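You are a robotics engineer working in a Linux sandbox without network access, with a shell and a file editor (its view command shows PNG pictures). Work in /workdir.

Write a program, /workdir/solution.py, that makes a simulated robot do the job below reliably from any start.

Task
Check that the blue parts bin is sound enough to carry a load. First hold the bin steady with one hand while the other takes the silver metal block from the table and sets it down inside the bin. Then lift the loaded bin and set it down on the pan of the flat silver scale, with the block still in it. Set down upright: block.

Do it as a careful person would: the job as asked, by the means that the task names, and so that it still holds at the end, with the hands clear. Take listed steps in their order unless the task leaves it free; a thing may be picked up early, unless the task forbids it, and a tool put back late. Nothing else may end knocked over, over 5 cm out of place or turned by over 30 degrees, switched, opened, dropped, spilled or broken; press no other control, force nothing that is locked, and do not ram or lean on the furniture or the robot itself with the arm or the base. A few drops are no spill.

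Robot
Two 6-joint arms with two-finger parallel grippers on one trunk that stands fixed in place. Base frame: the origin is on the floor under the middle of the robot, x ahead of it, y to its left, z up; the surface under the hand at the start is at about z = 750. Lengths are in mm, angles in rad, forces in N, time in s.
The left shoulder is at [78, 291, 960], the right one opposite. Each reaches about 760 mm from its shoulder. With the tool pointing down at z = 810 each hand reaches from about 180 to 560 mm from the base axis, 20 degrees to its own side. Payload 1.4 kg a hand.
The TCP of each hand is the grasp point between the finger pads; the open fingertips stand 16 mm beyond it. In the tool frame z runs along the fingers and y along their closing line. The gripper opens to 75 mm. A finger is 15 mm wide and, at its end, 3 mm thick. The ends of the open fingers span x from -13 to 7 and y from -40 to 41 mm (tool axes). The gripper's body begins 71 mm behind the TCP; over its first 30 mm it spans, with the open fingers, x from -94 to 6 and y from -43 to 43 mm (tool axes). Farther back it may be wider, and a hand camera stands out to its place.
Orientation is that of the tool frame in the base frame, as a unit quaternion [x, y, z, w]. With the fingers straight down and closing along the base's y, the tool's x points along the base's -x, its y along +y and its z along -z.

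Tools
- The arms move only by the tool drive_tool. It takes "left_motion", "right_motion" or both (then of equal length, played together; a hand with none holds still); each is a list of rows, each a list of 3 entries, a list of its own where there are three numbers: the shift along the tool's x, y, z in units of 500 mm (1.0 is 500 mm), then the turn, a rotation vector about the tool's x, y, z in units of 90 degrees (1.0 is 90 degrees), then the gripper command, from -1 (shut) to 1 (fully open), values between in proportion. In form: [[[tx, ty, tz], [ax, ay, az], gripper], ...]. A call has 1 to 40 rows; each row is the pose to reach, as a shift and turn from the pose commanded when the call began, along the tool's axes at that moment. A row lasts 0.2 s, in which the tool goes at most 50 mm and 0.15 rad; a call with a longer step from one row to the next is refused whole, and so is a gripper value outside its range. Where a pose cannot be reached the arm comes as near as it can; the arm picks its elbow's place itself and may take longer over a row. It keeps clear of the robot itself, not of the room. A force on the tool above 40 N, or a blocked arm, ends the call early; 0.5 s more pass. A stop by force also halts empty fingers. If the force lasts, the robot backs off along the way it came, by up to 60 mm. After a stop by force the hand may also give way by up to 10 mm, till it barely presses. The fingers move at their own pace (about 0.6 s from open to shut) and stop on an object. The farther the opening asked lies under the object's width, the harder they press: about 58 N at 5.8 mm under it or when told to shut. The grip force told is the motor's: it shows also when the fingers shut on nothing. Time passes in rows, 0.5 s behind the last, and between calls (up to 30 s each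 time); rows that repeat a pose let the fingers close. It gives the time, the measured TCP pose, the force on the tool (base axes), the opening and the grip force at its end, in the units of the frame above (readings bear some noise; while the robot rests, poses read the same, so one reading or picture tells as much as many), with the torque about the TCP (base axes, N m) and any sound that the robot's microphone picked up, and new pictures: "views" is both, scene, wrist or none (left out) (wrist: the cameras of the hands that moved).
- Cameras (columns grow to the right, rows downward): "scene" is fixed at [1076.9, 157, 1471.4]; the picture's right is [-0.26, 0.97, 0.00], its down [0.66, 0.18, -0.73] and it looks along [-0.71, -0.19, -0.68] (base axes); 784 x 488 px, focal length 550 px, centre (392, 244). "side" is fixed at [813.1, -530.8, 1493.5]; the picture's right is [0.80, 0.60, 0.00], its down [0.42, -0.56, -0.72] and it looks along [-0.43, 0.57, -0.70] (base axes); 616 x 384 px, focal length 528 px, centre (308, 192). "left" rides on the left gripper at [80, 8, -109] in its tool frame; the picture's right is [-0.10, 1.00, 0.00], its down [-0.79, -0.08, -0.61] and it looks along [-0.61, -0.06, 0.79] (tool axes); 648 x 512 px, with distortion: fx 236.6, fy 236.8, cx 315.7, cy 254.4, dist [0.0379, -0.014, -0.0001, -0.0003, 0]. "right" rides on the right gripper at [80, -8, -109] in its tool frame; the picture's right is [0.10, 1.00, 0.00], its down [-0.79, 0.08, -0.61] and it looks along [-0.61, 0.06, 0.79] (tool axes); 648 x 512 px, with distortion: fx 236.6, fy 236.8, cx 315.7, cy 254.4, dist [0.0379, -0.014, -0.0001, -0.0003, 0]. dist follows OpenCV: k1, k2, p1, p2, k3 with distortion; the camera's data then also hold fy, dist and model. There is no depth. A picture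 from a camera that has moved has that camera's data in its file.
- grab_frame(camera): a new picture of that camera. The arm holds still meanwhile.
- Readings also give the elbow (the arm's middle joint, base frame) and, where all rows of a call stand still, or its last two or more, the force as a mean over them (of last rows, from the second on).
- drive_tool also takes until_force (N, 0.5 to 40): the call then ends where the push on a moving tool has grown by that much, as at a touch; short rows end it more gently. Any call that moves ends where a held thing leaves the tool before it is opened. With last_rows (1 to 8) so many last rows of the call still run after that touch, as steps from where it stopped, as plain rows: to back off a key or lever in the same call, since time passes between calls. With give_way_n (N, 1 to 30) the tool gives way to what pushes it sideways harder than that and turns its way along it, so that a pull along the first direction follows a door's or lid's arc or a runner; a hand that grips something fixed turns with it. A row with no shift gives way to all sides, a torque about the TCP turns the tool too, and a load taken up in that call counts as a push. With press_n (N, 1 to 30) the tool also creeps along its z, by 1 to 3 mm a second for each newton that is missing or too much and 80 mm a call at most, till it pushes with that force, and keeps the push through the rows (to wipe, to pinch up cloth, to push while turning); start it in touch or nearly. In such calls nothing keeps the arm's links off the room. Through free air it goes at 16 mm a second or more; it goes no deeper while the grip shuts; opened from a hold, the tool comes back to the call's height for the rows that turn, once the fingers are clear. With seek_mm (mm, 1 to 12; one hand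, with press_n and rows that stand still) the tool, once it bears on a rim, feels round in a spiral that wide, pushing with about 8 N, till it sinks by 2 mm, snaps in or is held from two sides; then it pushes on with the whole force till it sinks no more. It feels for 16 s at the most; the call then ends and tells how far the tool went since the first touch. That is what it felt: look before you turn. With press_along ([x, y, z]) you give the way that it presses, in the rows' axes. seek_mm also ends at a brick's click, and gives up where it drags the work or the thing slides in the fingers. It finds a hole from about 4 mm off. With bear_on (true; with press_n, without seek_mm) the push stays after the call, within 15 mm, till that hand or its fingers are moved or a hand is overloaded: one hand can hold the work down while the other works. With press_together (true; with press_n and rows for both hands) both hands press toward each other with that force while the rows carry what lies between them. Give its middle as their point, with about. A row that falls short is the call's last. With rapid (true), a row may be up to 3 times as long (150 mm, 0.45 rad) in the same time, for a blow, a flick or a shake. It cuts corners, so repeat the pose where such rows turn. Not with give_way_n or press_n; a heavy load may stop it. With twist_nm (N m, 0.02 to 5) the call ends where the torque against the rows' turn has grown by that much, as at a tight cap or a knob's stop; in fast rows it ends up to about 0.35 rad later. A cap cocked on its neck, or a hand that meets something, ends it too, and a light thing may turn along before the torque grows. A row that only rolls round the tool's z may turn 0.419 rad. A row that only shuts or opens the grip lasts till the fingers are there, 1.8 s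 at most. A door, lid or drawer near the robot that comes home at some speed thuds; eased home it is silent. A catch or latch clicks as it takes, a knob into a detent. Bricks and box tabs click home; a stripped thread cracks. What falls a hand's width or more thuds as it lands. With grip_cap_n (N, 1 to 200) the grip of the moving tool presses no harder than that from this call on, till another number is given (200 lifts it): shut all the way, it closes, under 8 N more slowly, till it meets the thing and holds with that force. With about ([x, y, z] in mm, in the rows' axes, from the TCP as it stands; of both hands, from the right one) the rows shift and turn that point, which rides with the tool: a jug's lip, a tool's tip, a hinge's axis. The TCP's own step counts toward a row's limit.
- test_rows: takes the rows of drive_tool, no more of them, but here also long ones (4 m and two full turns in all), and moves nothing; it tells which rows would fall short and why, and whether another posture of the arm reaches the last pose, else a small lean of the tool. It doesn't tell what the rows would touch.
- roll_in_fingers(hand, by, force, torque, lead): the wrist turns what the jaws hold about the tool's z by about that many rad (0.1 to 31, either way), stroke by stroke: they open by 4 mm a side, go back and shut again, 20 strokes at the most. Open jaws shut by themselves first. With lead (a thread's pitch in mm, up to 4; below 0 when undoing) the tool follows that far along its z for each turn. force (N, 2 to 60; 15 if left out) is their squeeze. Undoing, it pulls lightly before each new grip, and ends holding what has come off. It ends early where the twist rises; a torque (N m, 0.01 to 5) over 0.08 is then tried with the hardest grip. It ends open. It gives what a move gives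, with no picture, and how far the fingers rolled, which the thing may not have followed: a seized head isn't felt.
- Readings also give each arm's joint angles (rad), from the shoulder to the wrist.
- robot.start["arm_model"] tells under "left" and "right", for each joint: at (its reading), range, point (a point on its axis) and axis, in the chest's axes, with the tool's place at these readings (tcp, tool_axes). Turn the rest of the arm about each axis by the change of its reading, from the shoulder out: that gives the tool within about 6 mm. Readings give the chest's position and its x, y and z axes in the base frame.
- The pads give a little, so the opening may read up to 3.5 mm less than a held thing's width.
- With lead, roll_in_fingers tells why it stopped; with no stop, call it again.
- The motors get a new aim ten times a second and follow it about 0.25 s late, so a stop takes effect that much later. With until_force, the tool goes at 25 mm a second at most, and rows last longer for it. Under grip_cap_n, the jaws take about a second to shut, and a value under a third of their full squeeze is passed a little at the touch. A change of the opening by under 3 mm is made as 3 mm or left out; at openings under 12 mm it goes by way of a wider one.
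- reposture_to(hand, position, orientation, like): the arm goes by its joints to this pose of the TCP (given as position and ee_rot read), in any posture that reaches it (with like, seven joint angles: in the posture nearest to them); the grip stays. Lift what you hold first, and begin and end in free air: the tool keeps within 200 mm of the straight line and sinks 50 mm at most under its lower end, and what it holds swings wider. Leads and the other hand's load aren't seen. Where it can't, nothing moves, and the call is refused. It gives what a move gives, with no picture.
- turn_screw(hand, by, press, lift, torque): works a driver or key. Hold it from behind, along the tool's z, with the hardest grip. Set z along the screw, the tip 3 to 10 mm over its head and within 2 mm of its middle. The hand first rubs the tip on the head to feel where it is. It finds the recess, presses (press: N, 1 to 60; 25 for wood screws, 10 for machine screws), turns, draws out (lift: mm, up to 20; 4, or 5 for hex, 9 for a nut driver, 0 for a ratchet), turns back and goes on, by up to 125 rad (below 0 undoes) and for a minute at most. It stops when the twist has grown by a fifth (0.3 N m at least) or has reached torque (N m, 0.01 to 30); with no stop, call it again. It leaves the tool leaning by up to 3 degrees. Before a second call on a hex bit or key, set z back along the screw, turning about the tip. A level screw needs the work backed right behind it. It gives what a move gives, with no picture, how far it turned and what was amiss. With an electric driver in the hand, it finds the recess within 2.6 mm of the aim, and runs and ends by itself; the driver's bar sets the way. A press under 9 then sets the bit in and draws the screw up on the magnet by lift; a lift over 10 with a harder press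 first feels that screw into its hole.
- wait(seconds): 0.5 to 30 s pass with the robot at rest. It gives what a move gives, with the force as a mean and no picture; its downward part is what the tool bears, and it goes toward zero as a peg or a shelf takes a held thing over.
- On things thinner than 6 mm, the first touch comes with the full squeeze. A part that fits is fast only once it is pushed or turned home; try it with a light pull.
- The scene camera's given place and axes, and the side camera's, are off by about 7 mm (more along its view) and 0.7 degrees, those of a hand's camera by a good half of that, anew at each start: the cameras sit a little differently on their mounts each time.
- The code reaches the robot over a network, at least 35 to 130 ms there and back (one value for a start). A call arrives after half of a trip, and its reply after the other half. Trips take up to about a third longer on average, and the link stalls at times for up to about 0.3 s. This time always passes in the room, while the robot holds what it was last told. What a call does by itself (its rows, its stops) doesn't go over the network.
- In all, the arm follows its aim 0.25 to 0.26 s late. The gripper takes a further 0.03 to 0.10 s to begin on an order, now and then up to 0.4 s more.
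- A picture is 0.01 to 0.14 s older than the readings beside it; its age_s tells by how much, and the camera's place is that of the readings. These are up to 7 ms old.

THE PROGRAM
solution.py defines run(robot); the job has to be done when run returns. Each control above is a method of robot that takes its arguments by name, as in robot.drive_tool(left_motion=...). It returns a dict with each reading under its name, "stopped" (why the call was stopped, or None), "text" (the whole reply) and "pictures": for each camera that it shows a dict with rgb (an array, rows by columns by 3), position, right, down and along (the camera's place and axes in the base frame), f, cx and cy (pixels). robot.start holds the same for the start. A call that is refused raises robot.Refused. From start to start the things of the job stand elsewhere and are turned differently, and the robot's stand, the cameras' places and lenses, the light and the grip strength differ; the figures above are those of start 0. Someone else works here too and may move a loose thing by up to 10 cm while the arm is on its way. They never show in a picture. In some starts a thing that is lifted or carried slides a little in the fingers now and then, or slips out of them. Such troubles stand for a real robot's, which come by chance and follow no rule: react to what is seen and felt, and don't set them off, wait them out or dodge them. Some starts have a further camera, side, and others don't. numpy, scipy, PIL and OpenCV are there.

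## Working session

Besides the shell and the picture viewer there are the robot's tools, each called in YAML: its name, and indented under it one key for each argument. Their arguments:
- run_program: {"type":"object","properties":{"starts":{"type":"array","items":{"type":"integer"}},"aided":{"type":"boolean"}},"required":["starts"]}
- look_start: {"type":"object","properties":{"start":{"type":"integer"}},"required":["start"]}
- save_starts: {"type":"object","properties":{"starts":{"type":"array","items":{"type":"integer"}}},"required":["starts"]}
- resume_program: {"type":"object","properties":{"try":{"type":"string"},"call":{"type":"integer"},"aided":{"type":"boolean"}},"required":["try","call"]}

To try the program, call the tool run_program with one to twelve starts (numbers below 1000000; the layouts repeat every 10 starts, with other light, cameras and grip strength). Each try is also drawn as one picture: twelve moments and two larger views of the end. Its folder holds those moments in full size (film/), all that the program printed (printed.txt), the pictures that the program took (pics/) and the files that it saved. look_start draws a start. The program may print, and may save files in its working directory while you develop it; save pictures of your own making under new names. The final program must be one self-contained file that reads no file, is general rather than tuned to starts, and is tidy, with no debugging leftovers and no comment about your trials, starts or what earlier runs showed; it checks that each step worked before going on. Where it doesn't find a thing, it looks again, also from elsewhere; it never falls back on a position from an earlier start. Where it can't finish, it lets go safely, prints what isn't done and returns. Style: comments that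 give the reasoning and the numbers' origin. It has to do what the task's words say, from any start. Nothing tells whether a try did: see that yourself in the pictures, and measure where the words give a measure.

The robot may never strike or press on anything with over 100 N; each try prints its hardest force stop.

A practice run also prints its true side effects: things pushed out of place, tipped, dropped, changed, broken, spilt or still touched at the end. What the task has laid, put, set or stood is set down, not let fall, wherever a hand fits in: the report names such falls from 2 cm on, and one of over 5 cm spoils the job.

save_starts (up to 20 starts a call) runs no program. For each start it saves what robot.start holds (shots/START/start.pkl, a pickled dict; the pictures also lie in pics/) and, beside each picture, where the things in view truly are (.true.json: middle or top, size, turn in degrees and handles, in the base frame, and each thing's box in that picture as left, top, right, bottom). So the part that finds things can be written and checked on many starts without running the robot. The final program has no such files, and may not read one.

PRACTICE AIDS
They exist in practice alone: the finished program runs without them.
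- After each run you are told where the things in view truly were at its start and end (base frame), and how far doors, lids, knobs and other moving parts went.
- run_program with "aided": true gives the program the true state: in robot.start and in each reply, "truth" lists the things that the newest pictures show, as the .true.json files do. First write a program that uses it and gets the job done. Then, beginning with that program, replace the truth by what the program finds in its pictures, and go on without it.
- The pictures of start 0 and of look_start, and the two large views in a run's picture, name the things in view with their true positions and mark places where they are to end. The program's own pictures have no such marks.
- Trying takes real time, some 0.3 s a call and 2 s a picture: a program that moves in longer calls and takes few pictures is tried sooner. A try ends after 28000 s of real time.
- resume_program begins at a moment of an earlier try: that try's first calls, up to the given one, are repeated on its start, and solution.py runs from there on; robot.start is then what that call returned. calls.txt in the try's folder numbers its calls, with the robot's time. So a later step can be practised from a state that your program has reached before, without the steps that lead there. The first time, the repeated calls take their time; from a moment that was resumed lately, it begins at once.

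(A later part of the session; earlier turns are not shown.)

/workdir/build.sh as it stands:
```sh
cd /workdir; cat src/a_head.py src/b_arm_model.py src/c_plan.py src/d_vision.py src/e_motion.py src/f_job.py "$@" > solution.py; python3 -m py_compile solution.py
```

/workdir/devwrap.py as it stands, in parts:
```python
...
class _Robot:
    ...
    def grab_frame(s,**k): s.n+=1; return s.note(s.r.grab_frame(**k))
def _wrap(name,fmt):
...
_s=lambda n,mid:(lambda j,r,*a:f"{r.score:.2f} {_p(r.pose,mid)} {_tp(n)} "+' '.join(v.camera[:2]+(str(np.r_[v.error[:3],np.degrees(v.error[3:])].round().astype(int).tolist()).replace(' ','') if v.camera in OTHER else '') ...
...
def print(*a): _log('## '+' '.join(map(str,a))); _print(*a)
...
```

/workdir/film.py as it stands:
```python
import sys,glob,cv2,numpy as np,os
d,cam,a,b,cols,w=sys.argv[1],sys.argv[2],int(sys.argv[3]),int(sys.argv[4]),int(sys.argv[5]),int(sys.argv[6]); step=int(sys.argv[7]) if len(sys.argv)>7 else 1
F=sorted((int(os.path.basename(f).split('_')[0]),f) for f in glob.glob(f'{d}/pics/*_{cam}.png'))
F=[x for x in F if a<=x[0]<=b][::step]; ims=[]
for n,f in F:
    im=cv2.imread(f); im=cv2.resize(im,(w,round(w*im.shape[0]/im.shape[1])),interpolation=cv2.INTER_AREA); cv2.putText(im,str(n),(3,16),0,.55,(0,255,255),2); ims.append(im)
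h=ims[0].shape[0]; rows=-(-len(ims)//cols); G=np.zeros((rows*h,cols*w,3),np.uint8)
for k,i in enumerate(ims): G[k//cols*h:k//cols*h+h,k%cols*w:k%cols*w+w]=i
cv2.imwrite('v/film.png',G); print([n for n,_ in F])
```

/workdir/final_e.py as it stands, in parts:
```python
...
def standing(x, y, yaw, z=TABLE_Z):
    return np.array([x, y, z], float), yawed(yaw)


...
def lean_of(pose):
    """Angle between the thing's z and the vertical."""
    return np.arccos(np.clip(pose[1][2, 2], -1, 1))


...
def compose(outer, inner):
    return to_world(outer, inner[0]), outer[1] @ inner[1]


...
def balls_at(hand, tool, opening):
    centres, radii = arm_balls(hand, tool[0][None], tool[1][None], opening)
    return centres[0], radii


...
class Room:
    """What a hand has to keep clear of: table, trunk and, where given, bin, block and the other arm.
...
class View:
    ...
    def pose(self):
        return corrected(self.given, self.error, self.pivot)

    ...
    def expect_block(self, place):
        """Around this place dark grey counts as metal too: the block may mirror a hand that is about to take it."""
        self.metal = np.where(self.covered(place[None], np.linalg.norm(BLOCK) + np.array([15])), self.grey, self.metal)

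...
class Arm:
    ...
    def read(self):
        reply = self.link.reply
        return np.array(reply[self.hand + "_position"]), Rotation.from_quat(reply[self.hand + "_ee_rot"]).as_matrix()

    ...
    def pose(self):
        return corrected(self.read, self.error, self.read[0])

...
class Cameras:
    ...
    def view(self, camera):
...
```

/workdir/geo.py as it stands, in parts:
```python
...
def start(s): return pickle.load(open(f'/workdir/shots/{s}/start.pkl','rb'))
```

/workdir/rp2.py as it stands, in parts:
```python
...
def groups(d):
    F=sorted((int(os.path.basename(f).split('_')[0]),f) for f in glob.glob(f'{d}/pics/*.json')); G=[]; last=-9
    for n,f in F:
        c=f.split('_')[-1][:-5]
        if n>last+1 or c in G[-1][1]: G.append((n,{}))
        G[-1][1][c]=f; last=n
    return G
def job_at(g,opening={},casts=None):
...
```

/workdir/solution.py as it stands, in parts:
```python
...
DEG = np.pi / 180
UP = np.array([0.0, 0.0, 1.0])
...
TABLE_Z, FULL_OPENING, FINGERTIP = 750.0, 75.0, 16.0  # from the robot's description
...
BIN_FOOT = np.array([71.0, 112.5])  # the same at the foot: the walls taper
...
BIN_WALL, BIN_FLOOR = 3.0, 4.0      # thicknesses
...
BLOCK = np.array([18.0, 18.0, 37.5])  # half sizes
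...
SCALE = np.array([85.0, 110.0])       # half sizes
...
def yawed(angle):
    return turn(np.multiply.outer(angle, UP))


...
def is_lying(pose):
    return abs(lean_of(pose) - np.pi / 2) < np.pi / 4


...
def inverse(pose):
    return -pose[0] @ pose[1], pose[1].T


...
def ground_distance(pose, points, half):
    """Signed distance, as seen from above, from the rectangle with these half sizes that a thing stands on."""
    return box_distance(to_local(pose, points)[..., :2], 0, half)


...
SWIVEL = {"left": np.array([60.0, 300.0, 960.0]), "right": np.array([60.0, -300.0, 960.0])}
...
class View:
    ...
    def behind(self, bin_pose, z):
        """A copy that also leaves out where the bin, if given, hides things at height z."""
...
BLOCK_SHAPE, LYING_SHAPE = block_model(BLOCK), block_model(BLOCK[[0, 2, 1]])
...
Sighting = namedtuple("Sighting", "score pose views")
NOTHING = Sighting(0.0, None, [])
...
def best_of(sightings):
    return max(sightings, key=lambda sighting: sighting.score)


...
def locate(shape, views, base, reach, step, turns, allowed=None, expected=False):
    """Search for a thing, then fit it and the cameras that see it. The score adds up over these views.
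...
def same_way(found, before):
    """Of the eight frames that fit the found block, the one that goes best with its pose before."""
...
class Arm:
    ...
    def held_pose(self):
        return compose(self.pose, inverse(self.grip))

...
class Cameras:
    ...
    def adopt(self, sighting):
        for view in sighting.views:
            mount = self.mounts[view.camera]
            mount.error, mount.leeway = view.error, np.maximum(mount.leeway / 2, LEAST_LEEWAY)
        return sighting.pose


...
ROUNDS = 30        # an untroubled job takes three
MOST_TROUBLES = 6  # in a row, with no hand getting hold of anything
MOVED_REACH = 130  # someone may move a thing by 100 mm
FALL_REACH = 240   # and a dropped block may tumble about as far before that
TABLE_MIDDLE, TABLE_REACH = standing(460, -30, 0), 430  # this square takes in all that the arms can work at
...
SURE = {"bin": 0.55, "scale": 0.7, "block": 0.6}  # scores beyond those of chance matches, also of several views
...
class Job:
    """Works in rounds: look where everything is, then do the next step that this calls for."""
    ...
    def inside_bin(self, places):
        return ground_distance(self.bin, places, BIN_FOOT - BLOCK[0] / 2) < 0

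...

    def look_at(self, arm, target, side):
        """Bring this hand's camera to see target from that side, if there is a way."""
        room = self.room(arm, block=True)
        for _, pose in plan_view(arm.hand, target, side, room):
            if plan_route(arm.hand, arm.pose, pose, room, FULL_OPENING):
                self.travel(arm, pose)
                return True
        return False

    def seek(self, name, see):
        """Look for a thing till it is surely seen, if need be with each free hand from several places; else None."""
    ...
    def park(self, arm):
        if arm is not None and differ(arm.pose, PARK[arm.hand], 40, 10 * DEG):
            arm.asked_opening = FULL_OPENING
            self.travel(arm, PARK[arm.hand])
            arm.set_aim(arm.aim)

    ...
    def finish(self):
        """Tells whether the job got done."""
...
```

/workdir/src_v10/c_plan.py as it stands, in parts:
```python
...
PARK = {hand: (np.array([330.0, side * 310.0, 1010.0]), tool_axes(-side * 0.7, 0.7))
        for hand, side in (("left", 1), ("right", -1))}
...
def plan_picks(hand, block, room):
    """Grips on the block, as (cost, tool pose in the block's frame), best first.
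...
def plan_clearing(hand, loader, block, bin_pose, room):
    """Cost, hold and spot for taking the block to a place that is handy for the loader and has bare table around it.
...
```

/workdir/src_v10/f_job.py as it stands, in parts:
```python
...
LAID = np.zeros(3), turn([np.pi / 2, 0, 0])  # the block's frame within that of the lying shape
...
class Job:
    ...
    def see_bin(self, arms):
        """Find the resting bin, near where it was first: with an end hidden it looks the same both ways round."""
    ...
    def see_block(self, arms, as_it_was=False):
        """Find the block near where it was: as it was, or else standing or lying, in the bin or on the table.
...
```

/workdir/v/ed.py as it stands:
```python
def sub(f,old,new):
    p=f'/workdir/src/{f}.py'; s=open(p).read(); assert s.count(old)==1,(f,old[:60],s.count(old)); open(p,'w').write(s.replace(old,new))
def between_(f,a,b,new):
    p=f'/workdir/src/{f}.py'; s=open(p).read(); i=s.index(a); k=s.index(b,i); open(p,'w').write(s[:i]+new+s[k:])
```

View /workdir/v/film.png

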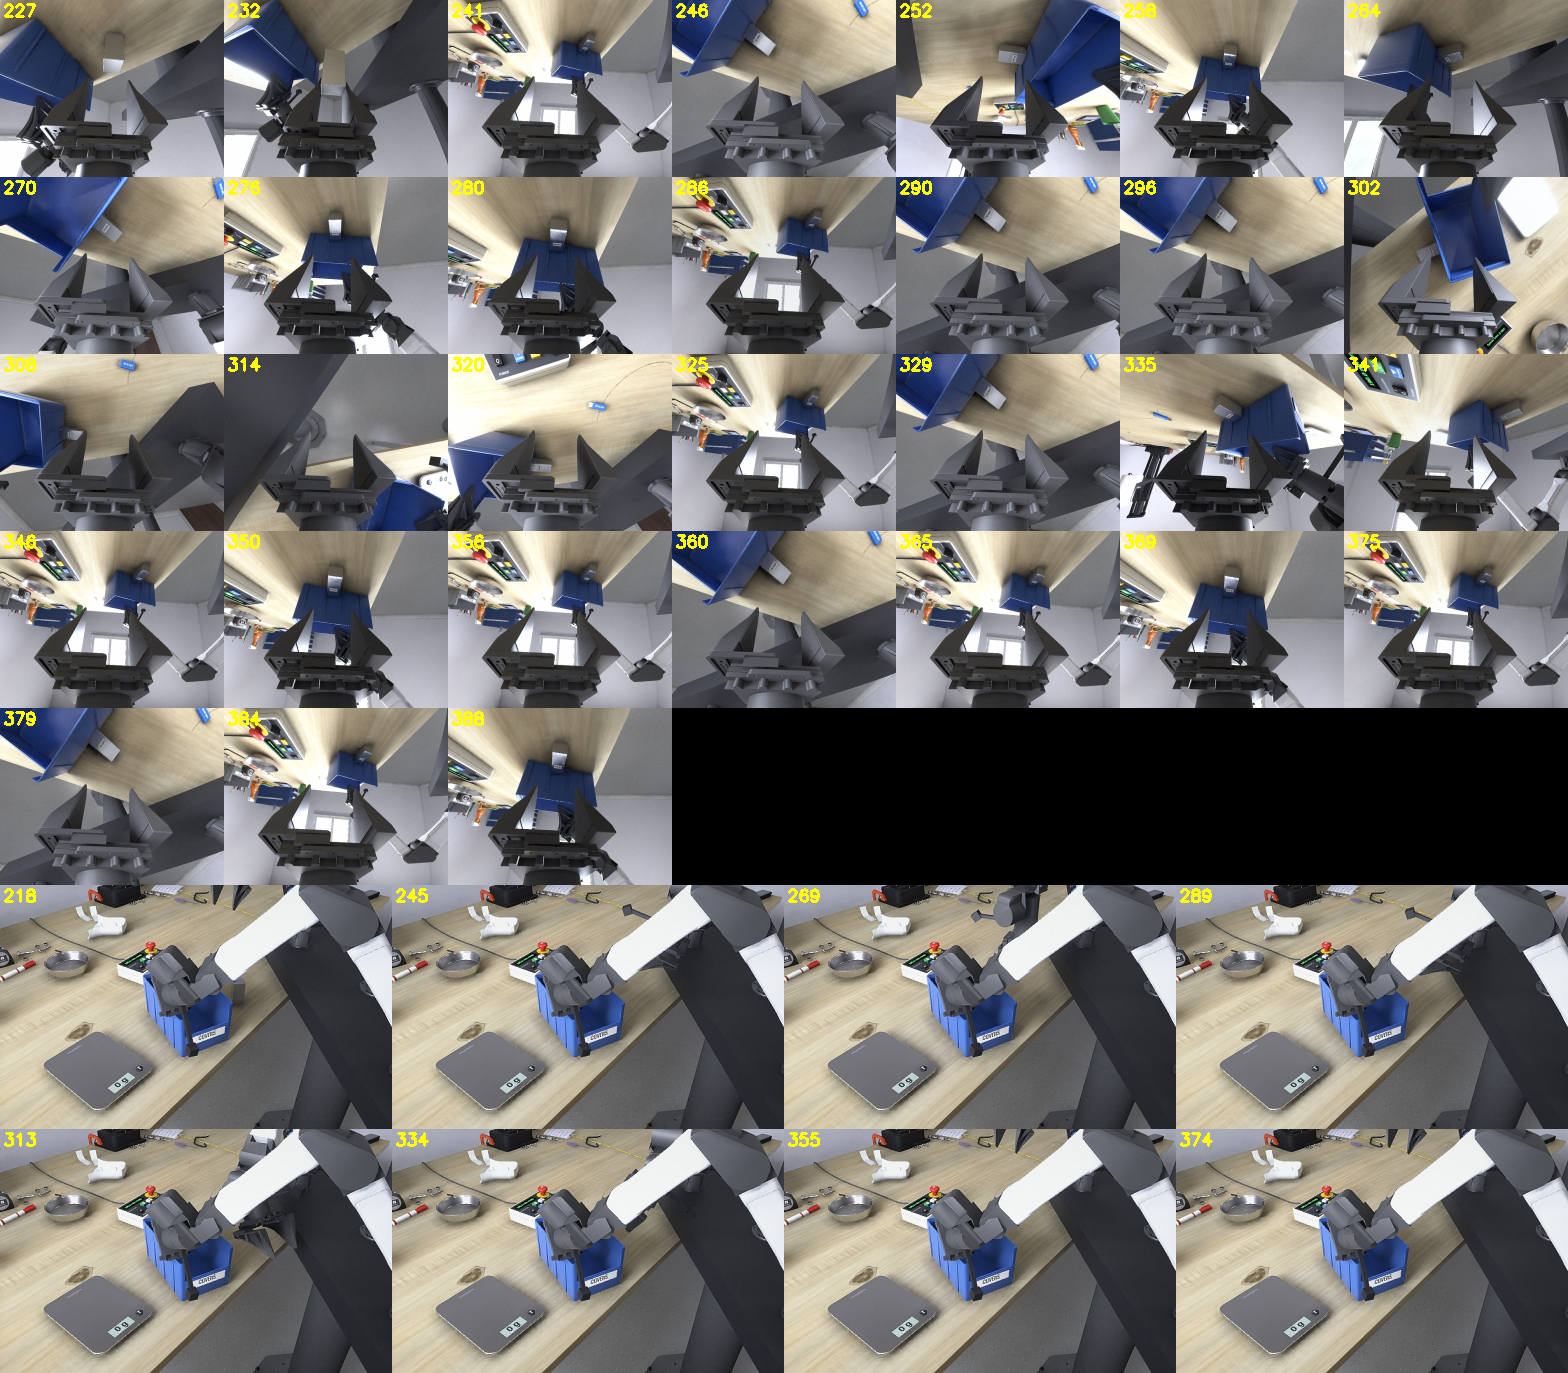

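```bash
cd /workdir && export OMP_NUM_THREADS=1 OPENBLAS_NUM_THREADS=1 && sed -n '/def approach/,/found, before/p' src/f_job.py; cat > t75.py <<'E'
from rp2 import *
d='runs/050_start5048'
G=groups(d); C=job_at(G[0][1]).cameras.casts
B=standing(475,-33,np.radians(-157)); K=compose(standing(379,-96,np.radians(-157+90+6),768),LAID)
Sc=standing(700,120,np.radians(-135))
for n,g in G:
    if n<238 or 'right' not in g: continue
    j=job_at(g,casts=C); j.bin,j.scale,j.block,j.top_known=B,Sc,K,False; j.cameras.fixed=[]; a=j.arms['right']
    f=j.see_block([a],as_it_was=True); f2=j.see_block([a]); b=j.see_bin([a])
    L=lambda f:'-' if not f.score else f'{f.score:.2f} {f.pose[0][:2].round()} {np.degrees(np.arctan2(f.pose[1][1,2],f.pose[1][0,2]))%180:.0f} t{np.degrees(lean_of(f.pose)):.0f}'
    print(n+2,a.read[0].round(),'| was',L(f),'| any',L(f2),'| bin',f'{b.score:.2f}',b.pose and b.pose[0][:2].round())
E
python3 t75.py
```

```text
    def approach(self, arm, name, grip, opening):
        """Bring the tool to this pose on the bin or the block. The hand looks twice on its way, and goes by that."""
        middle, rises = (BIN_HEIGHT / 2 * UP, (130, WALL_RISE)) if name == "bin" else (0, (130, 55))
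        thing, arm.asked_opening, seen = getattr(self, name), opening, False
        self.failed.append((arm.hand, compose(thing, grip)))  # till it has worked
        if name == "block" and self.inside_bin(thing[0]):
            rises = (190, 130)  # still over the rim
        for rise, next_rise in zip(rises, (rises[1], 0)):
            room = self.room(arm, block=name == "bin")
            look = plan_look(arm.hand, compose(thing, grip), thing[0] + middle, rise, next_rise, room, opening)
            if rise == rises[0]:
                self.travel(arm, look)
            else:
                arm.move(look, CAREFUL)
            found, before = self.see_bin([arm]) if name == "bin" else self.see_block([arm], as_it_was=True), thing
241 [ 327. -308. 1015.] | was 0.45 [399. -92.] 29 t90 | any - | bin 0.55 [489. -38.]
246 [ 285. -106.  914.] | was 0.64 [376. -96.] 26 t90 | any 0.63 [ 354. -104.] 18 t0 | bin 0.00 None
252 [346. -67. 919.] | was 0.68 [380. -90.] 26 t90 | any 0.68 [380. -90.] 26 t90 | bin 0.49 [ 540. -125.]
258 [ 293. -140.  906.] | was 0.43 [387. -89.] 26 t90 | any 0.56 [ 581. -310.] 25 t90 | bin 0.63 [480. -35.]
264 [ 367. -185.  904.] | was 0.53 [382. -99.] 27 t90 | any 0.42 [ 374. -103.] 23 t90 | bin 0.51 [482. -39.]
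270 [365. -90. 919.] | was 0.68 [ 384. -102.] 27 t90 | any 0.68 [ 384. -102.] 27 t90 | bin 0.51 [476. -25.]
276 [ 323. -117.  937.] | was 0.57 [381. -91.] 26 t90 | any 0.46 [ 577. -304.] 37 t90 | bin 0.64 [479. -33.]
280 [ 342. -112.  869.] | was 0.67 [378. -94.] 26 t90 | any 0.61 [ 578. -315.] 51 t90 | bin 0.47 [618.   9.]
286 [ 331. -313. 1006.] | was 0.45 [397. -93.] 28 t90 | any - | bin 0.54 [489. -40.]
290 [290. -88. 913.] | was 0.67 [376. -92.] 26 t90 | any 0.64 [ 361. -104.] 48 t0 | bin 0.00 None
296 [298. -70. 914.] | was 0.74 [377. -92.] 27 t90 | any 0.74 [377. -92.] 27 t90 | bin 0.00 None
302 [ 452. -122.  932.] | was 0.49 [379. -92.] 27 t90 | any 0.49 [379. -92.] 27 t90 | bin 0.80 [478. -35.]
308 [ 302. -202.  956.] | was 0.45 [385. -95.] 28 t90 | any - | bin 0.46 [496. -32.]
314 [242.  76. 891.] | was - | any - | bin 0.00 None
320 [ 430. -256.  914.] | was 0.66 [388. -91.] 28 t90 | any 0.66 [388. -91.] 28 t90 | bin 0.00 None
325 [ 331. -315. 1012.] | was 0.44 [397. -94.] 29 t90 | any - | bin 0.53 [490. -40.]
329 [291. -88. 912.] | was 0.69 [376. -91.] 27 t90 | any 0.62 [ 361. -103.] 36 t0 | bin 0.00 None
335 [313. -47. 893.] | was 0.51 [374. -89.] 27 t90 | any 0.57 [ 589. -316.] 46 t90 | bin 0.69 [487. -28.]
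341 [ 482. -269.  917.] | was 0.59 [385. -91.] 27 t90 | any 0.52 [ 608. -125.] 159 t0 | bin 0.48 [484. -34.]
346 [ 332. -315. 1012.] | was 0.44 [390. -98.] 27 t90 | any - | bin 0.54 [489. -37.]
350 [ 326. -120.  904.] | was 0.52 [380. -91.] 26 t90 | any 0.54 [ 579. -310.] 38 t90 | bin 0.59 [478. -33.]
356 [ 329. -314. 1013.] | was 0.48 [397. -94.] 28 t90 | any - | bin 0.53 [490. -35.]
360 [295. -64. 913.] | was 0.67 [375. -93.] 27 t90 | any 0.67 [375. -93.] 27 t90 | bin 0.00 None
365 [ 328. -313. 1011.] | was 0.47 [398. -94.] 27 t90 | any - | bin 0.51 [490. -39.]
369 [ 325. -119.  905.] | was 0.61 [379. -93.] 25 t90 | any 0.52 [ 588. -308.] 47 t90 | bin 0.64 [481. -37.]
375 [ 328. -313. 1011.] | was 0.50 [396. -93.] 28 t90 | any - | bin 0.53 [489. -39.]
379 [296. -62. 914.] | was 0.75 [375. -91.] 28 t90 | any 0.75 [375. -91.] 28 t90 | bin 0.00 None
384 [ 328. -312. 1011.] | was 0.50 [390. -97.] 27 t90 | any - | bin 0.52 [489. -38.]
388 [ 328. -117.  904.] | was 0.50 [380. -90.] 26 t90 | any 0.53 [ 580. -311.] 39 t90 | bin 0.63 [480. -37.]
```

```bash
cd /workdir && export OMP_NUM_THREADS=1 OPENBLAS_NUM_THREADS=1 && for d in runs/*_start1?? runs/050*; do n=$(grep -c slipped $d/printed.txt); [ $n -gt 0 ] && [ ! -f $d/log.txt ] && echo -n "${d#runs/}:$n:$(tail -1 $d/printed.txt | cut -c1-4) "; done; echo; sed -n '/^def plan_view/,/^def /p' src/c_plan.py | head -30; cat > t76.py <<'E'
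from rp2 import *
d='runs/050_start5048'
G={n+2:g for n,g in groups(d)}; C=job_at(groups(d)[0][1]).cameras.casts
B=standing(475,-33,np.radians(-157)); K=compose(standing(379,-96,np.radians(29+90),768),LAID)
Sc=standing(700,120,np.radians(-135)); F=standing(354,-104,np.radians(18),787.5)
L=lambda f:'-' if not f.score else f'{f.score:.2f} {f.pose[0][:2].round()} t{np.degrees(lean_of(f.pose)):.0f} n{len(f.views)}'
for pair in [(246,),(290,),(329,),(246,252),(246,258),(246,264),(246,270),(290,276),(329,335),(329,341),(258,280)]:
    s=str(pair)
    for lenient in(0,1):
        V=[]
        for n in pair:
            j=job_at(G[n],casts=C); V.append(j.cameras.view('right'))
            if lenient: V[-1].expect_block(F[0])
        j.bin,j.scale,j.block,j.top_known=B,Sc,F,False; j.cameras.views=lambda *a:V
        s+=' | '+L(j.see_block([]))
    print(s)
j.block=K
room=Room(B,None,balls_at('left',PARK['left'],75),lambda p:np.ones(p.shape[:-1],bool))
print(plan_clearing('right','right',K,B,room)[0],[round(c,1) for c,_ in plan_picks('right',K,room)][:4])
E
python3 t76.py
```

```text
022_start101:2:Done 022_start104:5:Not  022_start105:1:Done 029_start121:2:Done 029_start122:1:Done 029_start125:2:Done 029_start126:1:Done 029_start129:2:Done 034_start133:1:Not  050_start5048:4:Not  050_start5071:1:Done 050_start5108:1:Done 
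def plan_view(hand, target, side, room):
    """Tool poses, as (cost, pose), whose camera sees target as nearly from the direction side as can be."""
    heading, tilt, aside, distance = combinations(np.arange(-150, 151, 30) * DEG, np.arange(-0.6, 1.0, 0.3),
                                                  [-0.6, 0.0, 0.6], [190.0, 250.0, 330.0])
    axes = tool_axes(heading, tilt)
    sight = np.einsum("nij,nj->ni", axes, np.c_[np.full(len(aside), -np.tan(BEST_SIGHT)), aside, np.ones(len(aside))])
    sight /= np.linalg.norm(sight, axis=1, keepdims=True)
    places = target - distance[:, None] * sight - axes @ CAMERA
    slack, clearance = room.check(hand, places, axes, FULL_OPENING)
    cost = 6 * (1 + sight @ side) + (distance / 400) ** 2 + shortfall(slack, 35, 10) + shortfall(clearance, 30, 20)
    cost += shortfall(places[:, 2] - TABLE_Z, 150, 120)  # over whatever else lies about
    if room.bin_pose is not None:
        cost[np.isfinite(bin_hits(room.bin_pose, target, -sight))] = np.inf
    return by_cost(cost, (places, axes), 10)


def plan_look(hand, tool, target, rise, next_rise, room, opening):
(246,) | 0.63 [ 360. -104.] t0 n1 | 0.72 [376. -95.] t90 n1
(290,) | 0.62 [357. -99.] t0 n1 | 0.72 [376. -92.] t90 n1
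(329,) | 0.64 [358. -98.] t0 n1 | 0.76 [376. -92.] t90 n1
(246, 252) | 1.08 [377. -93.] t90 n2 | 1.19 [377. -92.] t90 n2
(246, 258) | 0.63 [ 360. -104.] t0 n1 | 0.91 [377. -94.] t90 n2
(246, 264) | 0.63 [ 360. -104.] t0 n1 | 0.99 [379. -97.] t90 n2
(246, 270) | 1.06 [377. -95.] t90 n2 | 1.17 [378. -95.] t90 n2
(290, 276) | 0.85 [370. -96.] t90 n2 | 1.03 [378. -92.] t90 n2
(329, 335) | 0.84 [374. -92.] t90 n2 | 1.04 [373. -92.] t90 n2
(329, 341) | 0.81 [376. -94.] t90 n2 | 1.16 [379. -93.] t90 n2
(258, 280) | 0.90 [ 576. -312.] t90 n2 | 0.90 [ 576. -312.] t90 n2
19.09365195097355 [np.float64(1.6), np.float64(3.8)]
```

```bash
cd /workdir && cat devwrap.py; ls runs/*/rec.pkl | wc -l; grep -n "as_it_was\|see_block" src/*.py; sed -n '215,240p' runs/050_start5048/calls.txt | tr '\n' ';'
```

```text
# ---- development only
import traceback, pickle
np.set_printoptions(precision=1,suppress=True,linewidth=200)
_TXT=[]; _T={}; _J=[None]; _REC=[]; _TR=[]; _AIM={}
def _log(s): _TXT.append(s)
def _tp(name):
    t=_T.get({'bin':'blue parts bin','block':'short test block','scale':'parts scale pan'}[name])
    if not t: return ''
    return f"[{' '.join('%d'%v for v in t.get('centre',t.get('top')))} y{t['yaw']:.0f} t{t.get('tilt',0):.0f}]"
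def _p(P,mid=0): return 'None' if P is None else f"({' '.join('%d'%round(v) for v in to_world(P,mid*UP))} y{np.degrees(yaw_of(P)):.0f} t{np.degrees(lean_of(P)):.0f})"
class _Robot:
    def __init__(s,r):
        if 'noside' in FAULT: r.start['pictures'].pop('side',None)
        s.r=r; s.start=r.start; s.Refused=r.Refused; s.n=0; s.note(r.start)
    def note(s,r):
        for t in r.get('truth',[]): _T[t['name']]=t
        return r
    def drive_tool(s,**k):
        s.n+=1; r=s.note(s.r.drive_tool(**k))
        h='left' if 'left_motion' in k else 'right'; _TR.append((s.n,h,len(k[h+'_motion']),{q:v for q,v in r.items() if q.startswith(h) or q=='time_s'},_J[0].arms[h].error))
        if 'press_n' in k: _log('  PRESS '+r['text'].replace('\n',' | ')[:1400])
        if r['stopped']: _log('  STOP '+str(r['stopped']))
        if 'out of reach' in r['text']: _log('  SHORT '+str([l for l in r['text'].split('\n') if 'out of reach' in l])[:300])
        snd=[l for l in r['text'].split('\n') if 'sound' in l or 'heard' in l or 'thud' in l]
        if snd: _log('  SND '+str(snd))
        return r
    def reposture_to(s,**k):
        h=k['hand']
        try: r=s.note(s.r.reposture_to(**k))
        except s.Refused as e: s.n+=1; _log('  REFUSED '+str(e)); raise
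        s.n+=1; _AIM[s.n]=np.array(k['position']),Rotation.from_quat(k['orientation']).as_matrix()
        _TR.append((s.n,h,0,{q:v for q,v in r.items() if q.startswith(h) or q=='time_s'},_J[0].arms[h].error))
        if r['stopped']: _log('  STOP(rep) '+str(r['stopped']))
        snd=[l for l in r['text'].split('\n') if 'sound' in l or 'heard' in l or 'thud' in l]
        if snd: _log('  SND '+str(snd))
        return r
    def grab_frame(s,**k): s.n+=1; return s.note(s.r.grab_frame(**k))
def _wrap(name,fmt):
    f=getattr(Job,name)
    def g(self,*a,**k):
        if name.startswith(('see_','watch_')) and _SAVE:
            pre={n:getattr(self,n) for n in('bin','block','scale')}; mounts={c:(m.error,m.leeway) for c,m in self.cameras.mounts.items()}; grips={h:x.grip for h,x in self.arms.items()}
        r=f(self,*a,**k)
        if name.startswith(('see_','watch_')) and _SAVE:
            pics={c:{**p,'rgb':cv2.imencode('.png',p['rgb'])[1]} for c,p in self.link.pictures.items()}
            _REC.append(dict(name=name,n=self.link.robot.n,pre=pre,mounts=mounts,grips=grips,holder=self.holder and self.holder.hand,args=[[x.hand for x in v] if isinstance(v,list) else getattr(v,'hand',v) for v in a],kw=k,reply={q:v for q,v in self.link.reply.items() if q not in('pictures','truth','text','arm_model')},pics=None if _REC and _REC[-1]['n']==self.link.robot.n else pics,truth=dict(_T)))
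        _log(f"{self.link.robot.n} {self.link.reply['time_s']:.0f}s {name} "+fmt(self,r,*a)); return r
    setattr(Job,name,g)
_SAVE=True
_s=lambda n,mid:(lambda j,r,*a:f"{r.score:.2f} {_p(r.pose,mid)} {_tp(n)} "+' '.join(v.camera[:2]+(str(np.r_[v.error[:3],np.degrees(v.error[3:])].round().astype(int).tolist()).replace(' ','') if v.camera in OTHER else '') for v in r.views))
_wrap('see_bin',_s('bin',62.5)); _wrap('see_footing',_s('bin',62.5)); _wrap('see_block',_s('block',0)); _wrap('see_scale',lambda j,r,*a:f"{r.score:.2f} {_p(r.pose and compose(r.pose,(PAN,np.eye(3))))} {_tp('scale')} "+' '.join(v.camera[:2] for v in r.views))
_wrap('watch_bin',lambda j,r:f"{_F[0]:.2f} {_p(j.bin,62.5)} {_tp('bin')} blk {_tp('block')}")
_wrap('watch_block',lambda j,r,a:f"{_F[0]:.2f} {_p(a.held_pose)} {_tp('block')} grip {a.grip[0]} {np.degrees(np.arccos(-a.grip[1][2,2])):.0f}")
_wrap('take',lambda j,r,a,n,g,*x:f"{n} {a.hand} open {a.opening} grip {a.grip[0]} {np.degrees(np.arccos(-a.grip[1][2,2])):.0f}")
_wrap('set_down',lambda j,r,a,p:f"{_p(p)} held {_p(a.held_pose)} F {j.link.reply[a.hand+'_contact_force']}")
_wrap('watch_rim',lambda j,r,a:f"{_F[0]:.2f} {_p(a.held_pose)} {_tp('block')}")
_wrap('find_top',lambda j,r,*a:f"known {j.top_known} {_p(j.block)} {_tp('block')}")
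_wrap('look_at',lambda j,r,a,t,sd:f"{r} {a.hand} {t} {sd}")
_drive=Arm.drive
def _d(self,aim,*a,**k):
    _AIM[self.link.robot.n+1]=aim; return _drive(self,aim,*a,**k)
Arm.drive=_d
_init=Job.__init__
def _i(self,r): _J[0]=self; _init(self,r)
Job.__init__=_i
_F=[0]; _follow=follow
def follow(*a):
    r=_follow(*a); _F[0]=r.score; return r
_print=print
def print(*a): _log('## '+' '.join(map(str,a))); _print(*a)
_bring=Job.bring; _HIT=[0]
def _b(self,arm,pose,*a,**k):
    _bring(self,arm,pose,*a,**k)
    if _HIT[0]: return
    hit=('binlift' in FAULT and arm is self.holder) or ('binmid' in FAULT and arm is self.holder and self.share_over_scale(pose)>0.15) \
        or ('blockover' in FAULT and arm is not self.holder and self.inside_bin(pose[0])) or ('blockhigh' in FAULT and arm is not self.holder)
    if hit:
        _HIT[0]=1; _log('FAULT'); self.link.drive(arm.hand,[[[0,0,0],[0,0,0],0.3]]*5); self.link.drive(arm.hand,[[[0,0,.0],[0,0,0],0.3]]*2)
        arm.aim=shifted(arm.read,70*UP) if False else arm.aim
        h=arm.held_pose; g=arm.grip; arm.grip=None; arm.asked_opening=48; arm.move(shifted(arm.pose,(70 if arm is self.holder else 0)*UP),CAREFUL); arm.set_opening(0); arm.grip=compose(inverse(h),arm.pose)
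        raise Trouble('it slipped (injected)')
Job.bring=_b
_wrap('wipe_block',lambda j,r,*a:f"{r} {_p(j.block)} {_tp('block')}")
_wrap('approach',lambda j,r,a,*x:f"{a.hand} {a.pose[0]} z {a.pose[1][:,2]*10} F {j.link.reply[a.hand+'_contact_force']}")
_wrap('make_room',lambda j,r:f"{_p(j.bin,62.5)} {_tp('bin')}")
_step=Job.step
def _st(self):
    try: return _step(self)
    except Trouble: raise
    except Exception: _log('BUG '+traceback.format_exc()); _print('BUG'); raise
Job.step=_st
_run=run
def run(robot):
    try: _run(_Robot(robot))
    except Exception: _log(traceback.format_exc()); _print(traceback.format_exc()[-600:])
    finally: open('log.txt','w').write('\n'.join(_TXT)+'\n'); pickle.dump(_REC,open('rec.pkl','wb')); pickle.dump((_TR,_AIM),open('trace.pkl','wb'))
72
src/f_job.py:101:    def see_block(self, arms, as_it_was=False):
src/f_job.py:122:                           self.inside_bin if in_bin else on_table, expected=as_it_was)
src/f_job.py:130:        if as_it_was:
src/f_job.py:187:                found = self.see_block([arm], as_it_was=True)
src/f_job.py:199:        found = self.seek("block", self.see_block)
src/f_job.py:284:            found, before = self.see_bin([arm]) if name == "bin" else self.see_block([arm], as_it_was=True), thing
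src/f_job.py:452:        if not self.seek("block", self.see_block) or not differ(self.block, before, 15, 20 * DEG):
215 293.7 s drive_tool;216 296.7 s drive_tool;217 297.5 s reposture_to;218 297.5 s grab_frame;219 297.6 s grab_frame;220 297.8 s grab_frame;221 306.8 s drive_tool;222 308.4 s drive_tool;223 308.4 s grab_frame;224 308.6 s grab_frame;225 308.7 s grab_frame;226 315.6 s drive_tool;227 316.4 s reposture_to;228 322.1 s drive_tool;229 322.1 s grab_frame;230 322.2 s grab_frame;231 322.3 s grab_frame;232 328.1 s drive_tool;233 328.9 s reposture_to;234 331.5 s drive_tool;235 331.5 s grab_frame;236 331.6 s grab_frame;237 331.8 s grab_frame;238 334.5 s drive_tool;239 335.3 s reposture_to;240 338.5 s drive_tool;
```

```bash
cd /workdir/v && cat > e21.py <<'E'
from ed import *
between_('f_job','    def see_block(self, arms, as_it_was=False):','    def look_at(','''    def match_block(self, views, lying, in_bin, middle, reach, expected=False):
        """Search the views for the block, lying or standing, in the bin or on the table, within reach of middle."""
        def on_table(places):
            reachable = np.min([np.linalg.norm(places - swivel, axis=1) for swivel in SWIVEL.values()], axis=0) < 700
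            gaps = ground_distance(self.bin, places, BIN_FOOT), ground_distance(self.scale, places, SCALE)
            return reachable & (np.min(gaps, axis=0) > 5)

        last = self.block or TABLE_MIDDLE
        long_way = last[1][:, 2 if is_lying(last) else 1]
        shape, half, turns = (LYING_SHAPE, BLOCK[0], 18) if lying else (BLOCK_SHAPE, BLOCK[2], 9)
        ground = self.bin[0][2] + BIN_FLOOR if in_bin else TABLE_Z
        found = locate(shape, [view.behind(self.bin, ground + 2 * half) for view in views],
                       standing(*middle[:2], np.arctan2(-long_way[0], long_way[1]), ground + half), reach, 6,
                       10 * np.arange(turns), self.inside_bin if in_bin else on_table, expected)
        if not found.score:
            return found
        # A better match is asked far from where it was, and for a change of state with no fall known.
        far = self.block is None or np.abs(found.pose[0] - last[0])[:2].max() > MOVED_REACH
        changed = self.top_known and (lying, in_bin) != (is_lying(last), self.inside_bin(last[0]))
        pose = same_way(compose(found.pose, LAID) if lying else found.pose, last)
        return Sighting(found.score - 0.15 * (far or changed), pose, found.views)

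    def see_same_block(self, arms):
        """Find the block as it was, and about where it was."""
        views, place = self.cameras.views(*arms), self.block[0]
        for view in views:
            view.expect_block(place)
        return self.match_block(views, is_lying(self.block), self.inside_bin(place), place, MOVED_REACH, expected=True)

    def see_block(self, arms):
        """Find the block near where it was, standing or lying, in the bin or on the table.

        Failing that it is sought all over the table, but standing only: many a bright edge passes for a lying block.
        """
        views, found = self.cameras.views(*arms), NOTHING
        if self.block is not None:
            regions = [(False, self.block[0], reach) for reach in (MOVED_REACH, FALL_REACH)]
            regions.append((True, self.bin[0], BIN_FOOT[1]))
            found = best_of(self.match_block(views, lying, *region) for lying in (False, True) for region in regions)
        if found.score >= SURE["block"]:
            return found
        return best_of([found, self.match_block(views, False, False, TABLE_MIDDLE[0], TABLE_REACH)])

    def make_out_block(self, arms):
        """Find the block. After a trouble, a hand checks from the sides what only one view shows:
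        from one side, a lying block may pass for a standing one.
        """
        found = self.see_block(arms)
        if len(found.views) != 1 or self.top_known and not self.troubles:
            return found
        place, views = found.pose[0], [self.cameras.view(found.views[0].camera)]
        sight = views[0].pose[0] - place
        for angle, arm in itertools.product(np.arctan2(sight[1], sight[0]) + np.array([90, -90]) * DEG, arms):
            if len(found.views) == 1 and self.look_at(arm, place, (yawed(angle)[:, 0] + UP) / np.sqrt(2)):
                views.append(self.cameras.view(arm.hand))
                self.park(arm)
                for view in views:
                    view.expect_block(place)
                matches = (self.match_block(views, lying, self.inside_bin(place), place, 60) for lying in (False, True))
                found = best_of([found, *matches])
        return found

''')
sub('f_job','found = self.see_block([arm], as_it_was=True)\n','found = self.see_same_block([arm])\n')
sub('f_job','''found, before = self.see_bin([arm]) if name == "bin" else self.see_block([arm], as_it_was=True), thing''','''found, before = self.see_bin([arm]) if name == "bin" else self.see_same_block([arm]), thing''')
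sub('f_job','found = self.seek("block", self.see_block)\n','found = self.seek("block", self.make_out_block)\n')
sub('f_job','MOST_TROUBLES = 6 ','MOST_TROUBLES = 8 ')
E
python3 e21.py && cd .. && python3 - <<'E'
s=open('devwrap.py').read()
s=s.replace("_wrap('see_block',_s('block',0));","_wrap('see_block',_s('block',0)); _wrap('see_same_block',_s('block',0)); _wrap('make_out_block',_s('block',0));")
s=s.replace("    if _HIT[0]: return\n","    if _HIT[0]>=(2 if 'random' in FAULT else 1): return\n")
s=s.replace("    if hit:\n        _HIT[0]=1;","    if 'random' in FAULT and arm is not self.holder and not self.inside_bin(pose[0]) and arm.held_pose[0][2]>800 and arm.grip is not None:\n        hit=_RNG.random()<(1 if not _HIT[0] else 0.25)\n    if hit:\n        _HIT[0]+=1;")
s=s.replace("_bring=Job.bring;","_RNG=np.random.default_rng(); _bring=Job.bring;")
open('devwrap.py','w').write(s)
E
cat > v/resume5048.py <<'E'
FAULT=()
def _resumed(robot):
    robot.start['pictures']={c:robot.grab_frame(camera=c)['pictures'][c] for c in('scene','side','left','right')}
    job=Job(robot); a=job.arms['left']; a.asked_opening=0
    job.bin=job.cameras.adopt(job.see_bin(list(job.arms.values()))); job.holder=a; a.grip=compose(inverse(job.bin),a.pose)
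    job.block=standing(335,-115,0.4,900); job.top_known=False; job.troubles=1
    print('finish',job.finish())
_run=_resumed
E
sh build.sh; awk 'length>120' solution.py; sh build.sh devwrap.py v/resume5048.py; sed -n '205,214p' runs/050_start5048/calls.txt | tr '\n' ';'
```

```text
205 280.9 s grab_frame;206 281.0 s grab_frame;207 281.1 s grab_frame;208 283.7 s drive_tool;209 285.5 s drive_tool;210 288.4 s drive_tool;211 289.8 s drive_tool;212 289.9 s grab_frame;213 291.7 s drive_tool;214 292.5 s reposture_to;
```

resume_program:
  try: "050_start5048"
  call: 222
  aided: true

```text
start 5048: the program ran to its end; ended at 545 s after 157 calls; force stops 0; side effects: short block tipped; picture: runs/051_start5048/film.png
truly, at the start (base frame, mm): blue parts bin middle [445.0, -28.0, 812.0], turned -158.0 degrees; short test block middle [316.0, -151.0, 787.0], turned -83.0 degrees; parts scale pan top [713.0, 107.0, 768.0], turned -135.0 degrees; usb stick middle [352.0, -375.0, 754.0], turned -65.0 degrees; parts scale tare button middle [600.0, 142.0, 769.0], slid to -0.0 (shut 0.0, open 2.0); speed dial middle [523.0, -385.0, 804.0], turned to 70.0 degrees (shut 0.0, open 70.0); probe button middle [552.0, -354.0, 798.0], slid to -0.0 (shut 0.0, open 3.0); down button middle [573.0, -329.0, 798.0], slid to -0.0 (shut 0.0, open 3.0); power switch middle [608.0, -300.0, 798.0], turned to 20.0 degrees (shut 0.0, open 20.0); cycle button middle [575.0, -373.0, 798.0], slid to -0.0 (shut 0.0, open 3.0); up button middle [595.0, -347.0, 798.0], slid to -0.0 (shut 0.0, open 3.0); emergency stop middle [569.0, -423.0, 815.0], slid to 0.0 (shut 0.0, open 7.0); jog box middle [593.0, -366.0, 773.0], turned -129.0 degrees; parts scale middle [700.0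, 120.0, 759.0], turned -135.0 degrees
truly, at the end (base frame, mm): blue parts bin middle [475.0, -33.0, 812.0], turned -157.0 degrees; short test block middle [379.0, -96.0, 768.0], turned -61.0 degrees; parts scale pan top [713.0, 107.0, 768.0], turned -135.0 degrees; usb stick middle [352.0, -375.0, 754.0], turned -65.0 degrees; speed dial middle [523.0, -385.0, 804.0], turned to 70.0 degrees (shut 0.0, open 70.0); probe button middle [552.0, -354.0, 798.0], slid to -0.0 (shut 0.0, open 3.0); down button middle [573.0, -329.0, 798.0], slid to -0.0 (shut 0.0, open 3.0); emergency stop middle [569.0, -423.0, 815.0], slid to 0.0 (shut 0.0, open 7.0); cycle button middle [575.0, -373.0, 798.0], slid to -0.0 (shut 0.0, open 3.0); up button middle [595.0, -347.0, 798.0], slid to -0.0 (shut 0.0, open 3.0); power switch middle [608.0, -300.0, 798.0], turned to 20.0 degrees (shut 0.0, open 20.0); jog box middle [593.0, -366.0, 773.0], turned -129.0 degrees; parts scale tare button middle [600.0, 142.0, 769.0], slid to -0.0 (shut 0.0, open 2.0)
truly, parts that move: parts scale tare button slides from 0 (shut) to 2 (open) mm: -0 at the start, -0 to -0 on the way, -0 at the end; speed dial turns from 0 (shut) to 70 (open) degrees: 70 at the start, 70 to 70 on the way, 70 at the end; probe button slides from 0 (shut) to 3 (open) mm: -0 at the start, -0 to -0 on the way, -0 at the end; down button slides from 0 (shut) to 3 (open) mm: -0 at the start, -0 to -0 on the way, -0 at the end; power switch turns from 0 (shut) to 20 (open) degrees: 20 at the start, 20 to 20 on the way, 20 at the end; cycle button slides from 0 (shut) to 3 (open) mm: -0 at the start, -0 to -0 on the way, -0 at the end; up button slides from 0 (shut) to 3 (open) mm: -0 at the start, -0 to -0 on the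 way, -0 at the end; emergency stop slides from 0 (shut) to 7 (open) mm: 0 at the start, 0 to 0 on the way, 0 at the end
Trouble: the block is not where it was.
Trouble: the block is not where it was.
Trouble: the block is not where it was.
Trouble: the block is not where it was.
Trouble: the block is not where it was.
Trouble: the block is not where it was.
Trouble: the block is not where it was.
finish False
```

```bash
cd /workdir && grep -v "see_footing\|see_scale" runs/051_start5048/log.txt | cut -c1-150 | head -34; python3 film.py runs/051_start5048 right 0 45 4 390 1
```

```text
4 308s see_bin 1.18 (481 -39 812 y-157 t0) [475 -33 812 y-157 t0] sc si
4 308s see_bin 1.22 (481 -39 812 y-157 t0) [475 -33 812 y-157 t0] sc si
4 308s see_block 0.65 (361 -105 788 y26 t0) [379 -96 768 y-61 t90] ri[0,0,0,-3,-1,1]
6 320s look_at True right [ 360.6 -104.9  787.5] [ 0.4 -0.6  0.7]
9 323s make_out_block 1.06 (380 -96 768 y38 t90) [379 -96 768 y-61 t90] ri[4,-1,-2,-1,3,0] ri[-3,1,0,-1,0,1]
9 323s find_top known True (380 -96 768 y38 t90) [379 -96 768 y-61 t90]
12 323s wipe_block False (380 -96 768 y38 t90) [379 -96 768 y-61 t90]
16 327s see_same_block 0.45 (341 -89 768 y-74 t90) [379 -96 768 y-61 t90] sc
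## Trouble: the block is not where it was.
22 332s see_bin 1.45 (481 -39 812 y-157 t0) [475 -33 812 y-157 t0] sc si ri[-1,1,-2,-1,-1,2]
22 332s see_block 0.47 (343 -87 768 y118 t90) [379 -96 768 y-61 t90] sc
23 341s look_at True right [343.4 -87.  768. ] [0.3 0.7 0.7]
27 350s look_at True right [343.4 -87.  768. ] [-0.3 -0.7  0.7]
30 354s make_out_block 0.68 (376 -90 768 y-14 t90) [379 -96 768 y-61 t90] ri[-1,0,-4,-1,2,1]
30 354s find_top known True (376 -90 768 y-14 t90) [379 -96 768 y-61 t90]
33 354s wipe_block False (376 -90 768 y-14 t90) [379 -96 768 y-61 t90]
37 358s see_same_block 0.45 (344 -91 768 y-66 t90) [379 -96 768 y-61 t90] sc
## Trouble: the block is not where it was.
43 363s see_bin 1.46 (481 -39 812 y-157 t0) [475 -33 812 y-157 t0] sc si ri[-1,1,-3,-1,-1,2]
43 363s see_block 0.46 (344 -91 768 y-67 t90) [379 -96 768 y-61 t90] sc
44 372s look_at True right [344.1 -90.6 768. ] [0.3 0.7 0.7]
48 381s look_at True right [344.1 -90.6 768. ] [-0.3 -0.7  0.7]
51 384s make_out_block 0.68 (377 -90 768 y-9 t90) [379 -96 768 y-61 t90] ri[-1,1,-3,-1,2,1]
51 384s find_top known True (377 -90 768 y-9 t90) [379 -96 768 y-61 t90]
54 384s wipe_block False (377 -90 768 y-9 t90) [379 -96 768 y-61 t90]
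58 388s see_same_block 0.46 (347 -96 768 y113 t90) [379 -96 768 y-61 t90] sc
## Trouble: the block is not where it was.
64 393s see_bin 1.45 (481 -39 812 y-157 t0) [475 -33 812 y-157 t0] sc si ri[-1,1,-2,-1,0,2]
64 393s see_block 0.50 (343 -87 768 y121 t90) [379 -96 768 y-61 t90] sc
65 402s look_at True right [343.2 -87.  768. ] [0.3 0.7 0.7]
69 412s look_at True right [343.2 -87.  768. ] [-0.3 -0.7  0.7]
72 415s make_out_block 0.66 (377 -91 768 y-1 t90) [379 -96 768 y-61 t90] ri[0,1,-3,-1,2,1]
72 415s find_top known True (377 -91 768 y-1 t90) [379 -96 768 y-61 t90]
75 415s wipe_block False (377 -91 768 y-1 t90) [379 -96 768 y-61 t90]Traceback (most recent call last):
  File "/workdir/film.py", line 7, in <module>
    h=ims[0].shape[0]; rows=-(-len(ims)//cols); G=np.zeros((rows*h,cols*w,3),np.uint8)
      ~~~^^^
IndexError: list index out of range
```

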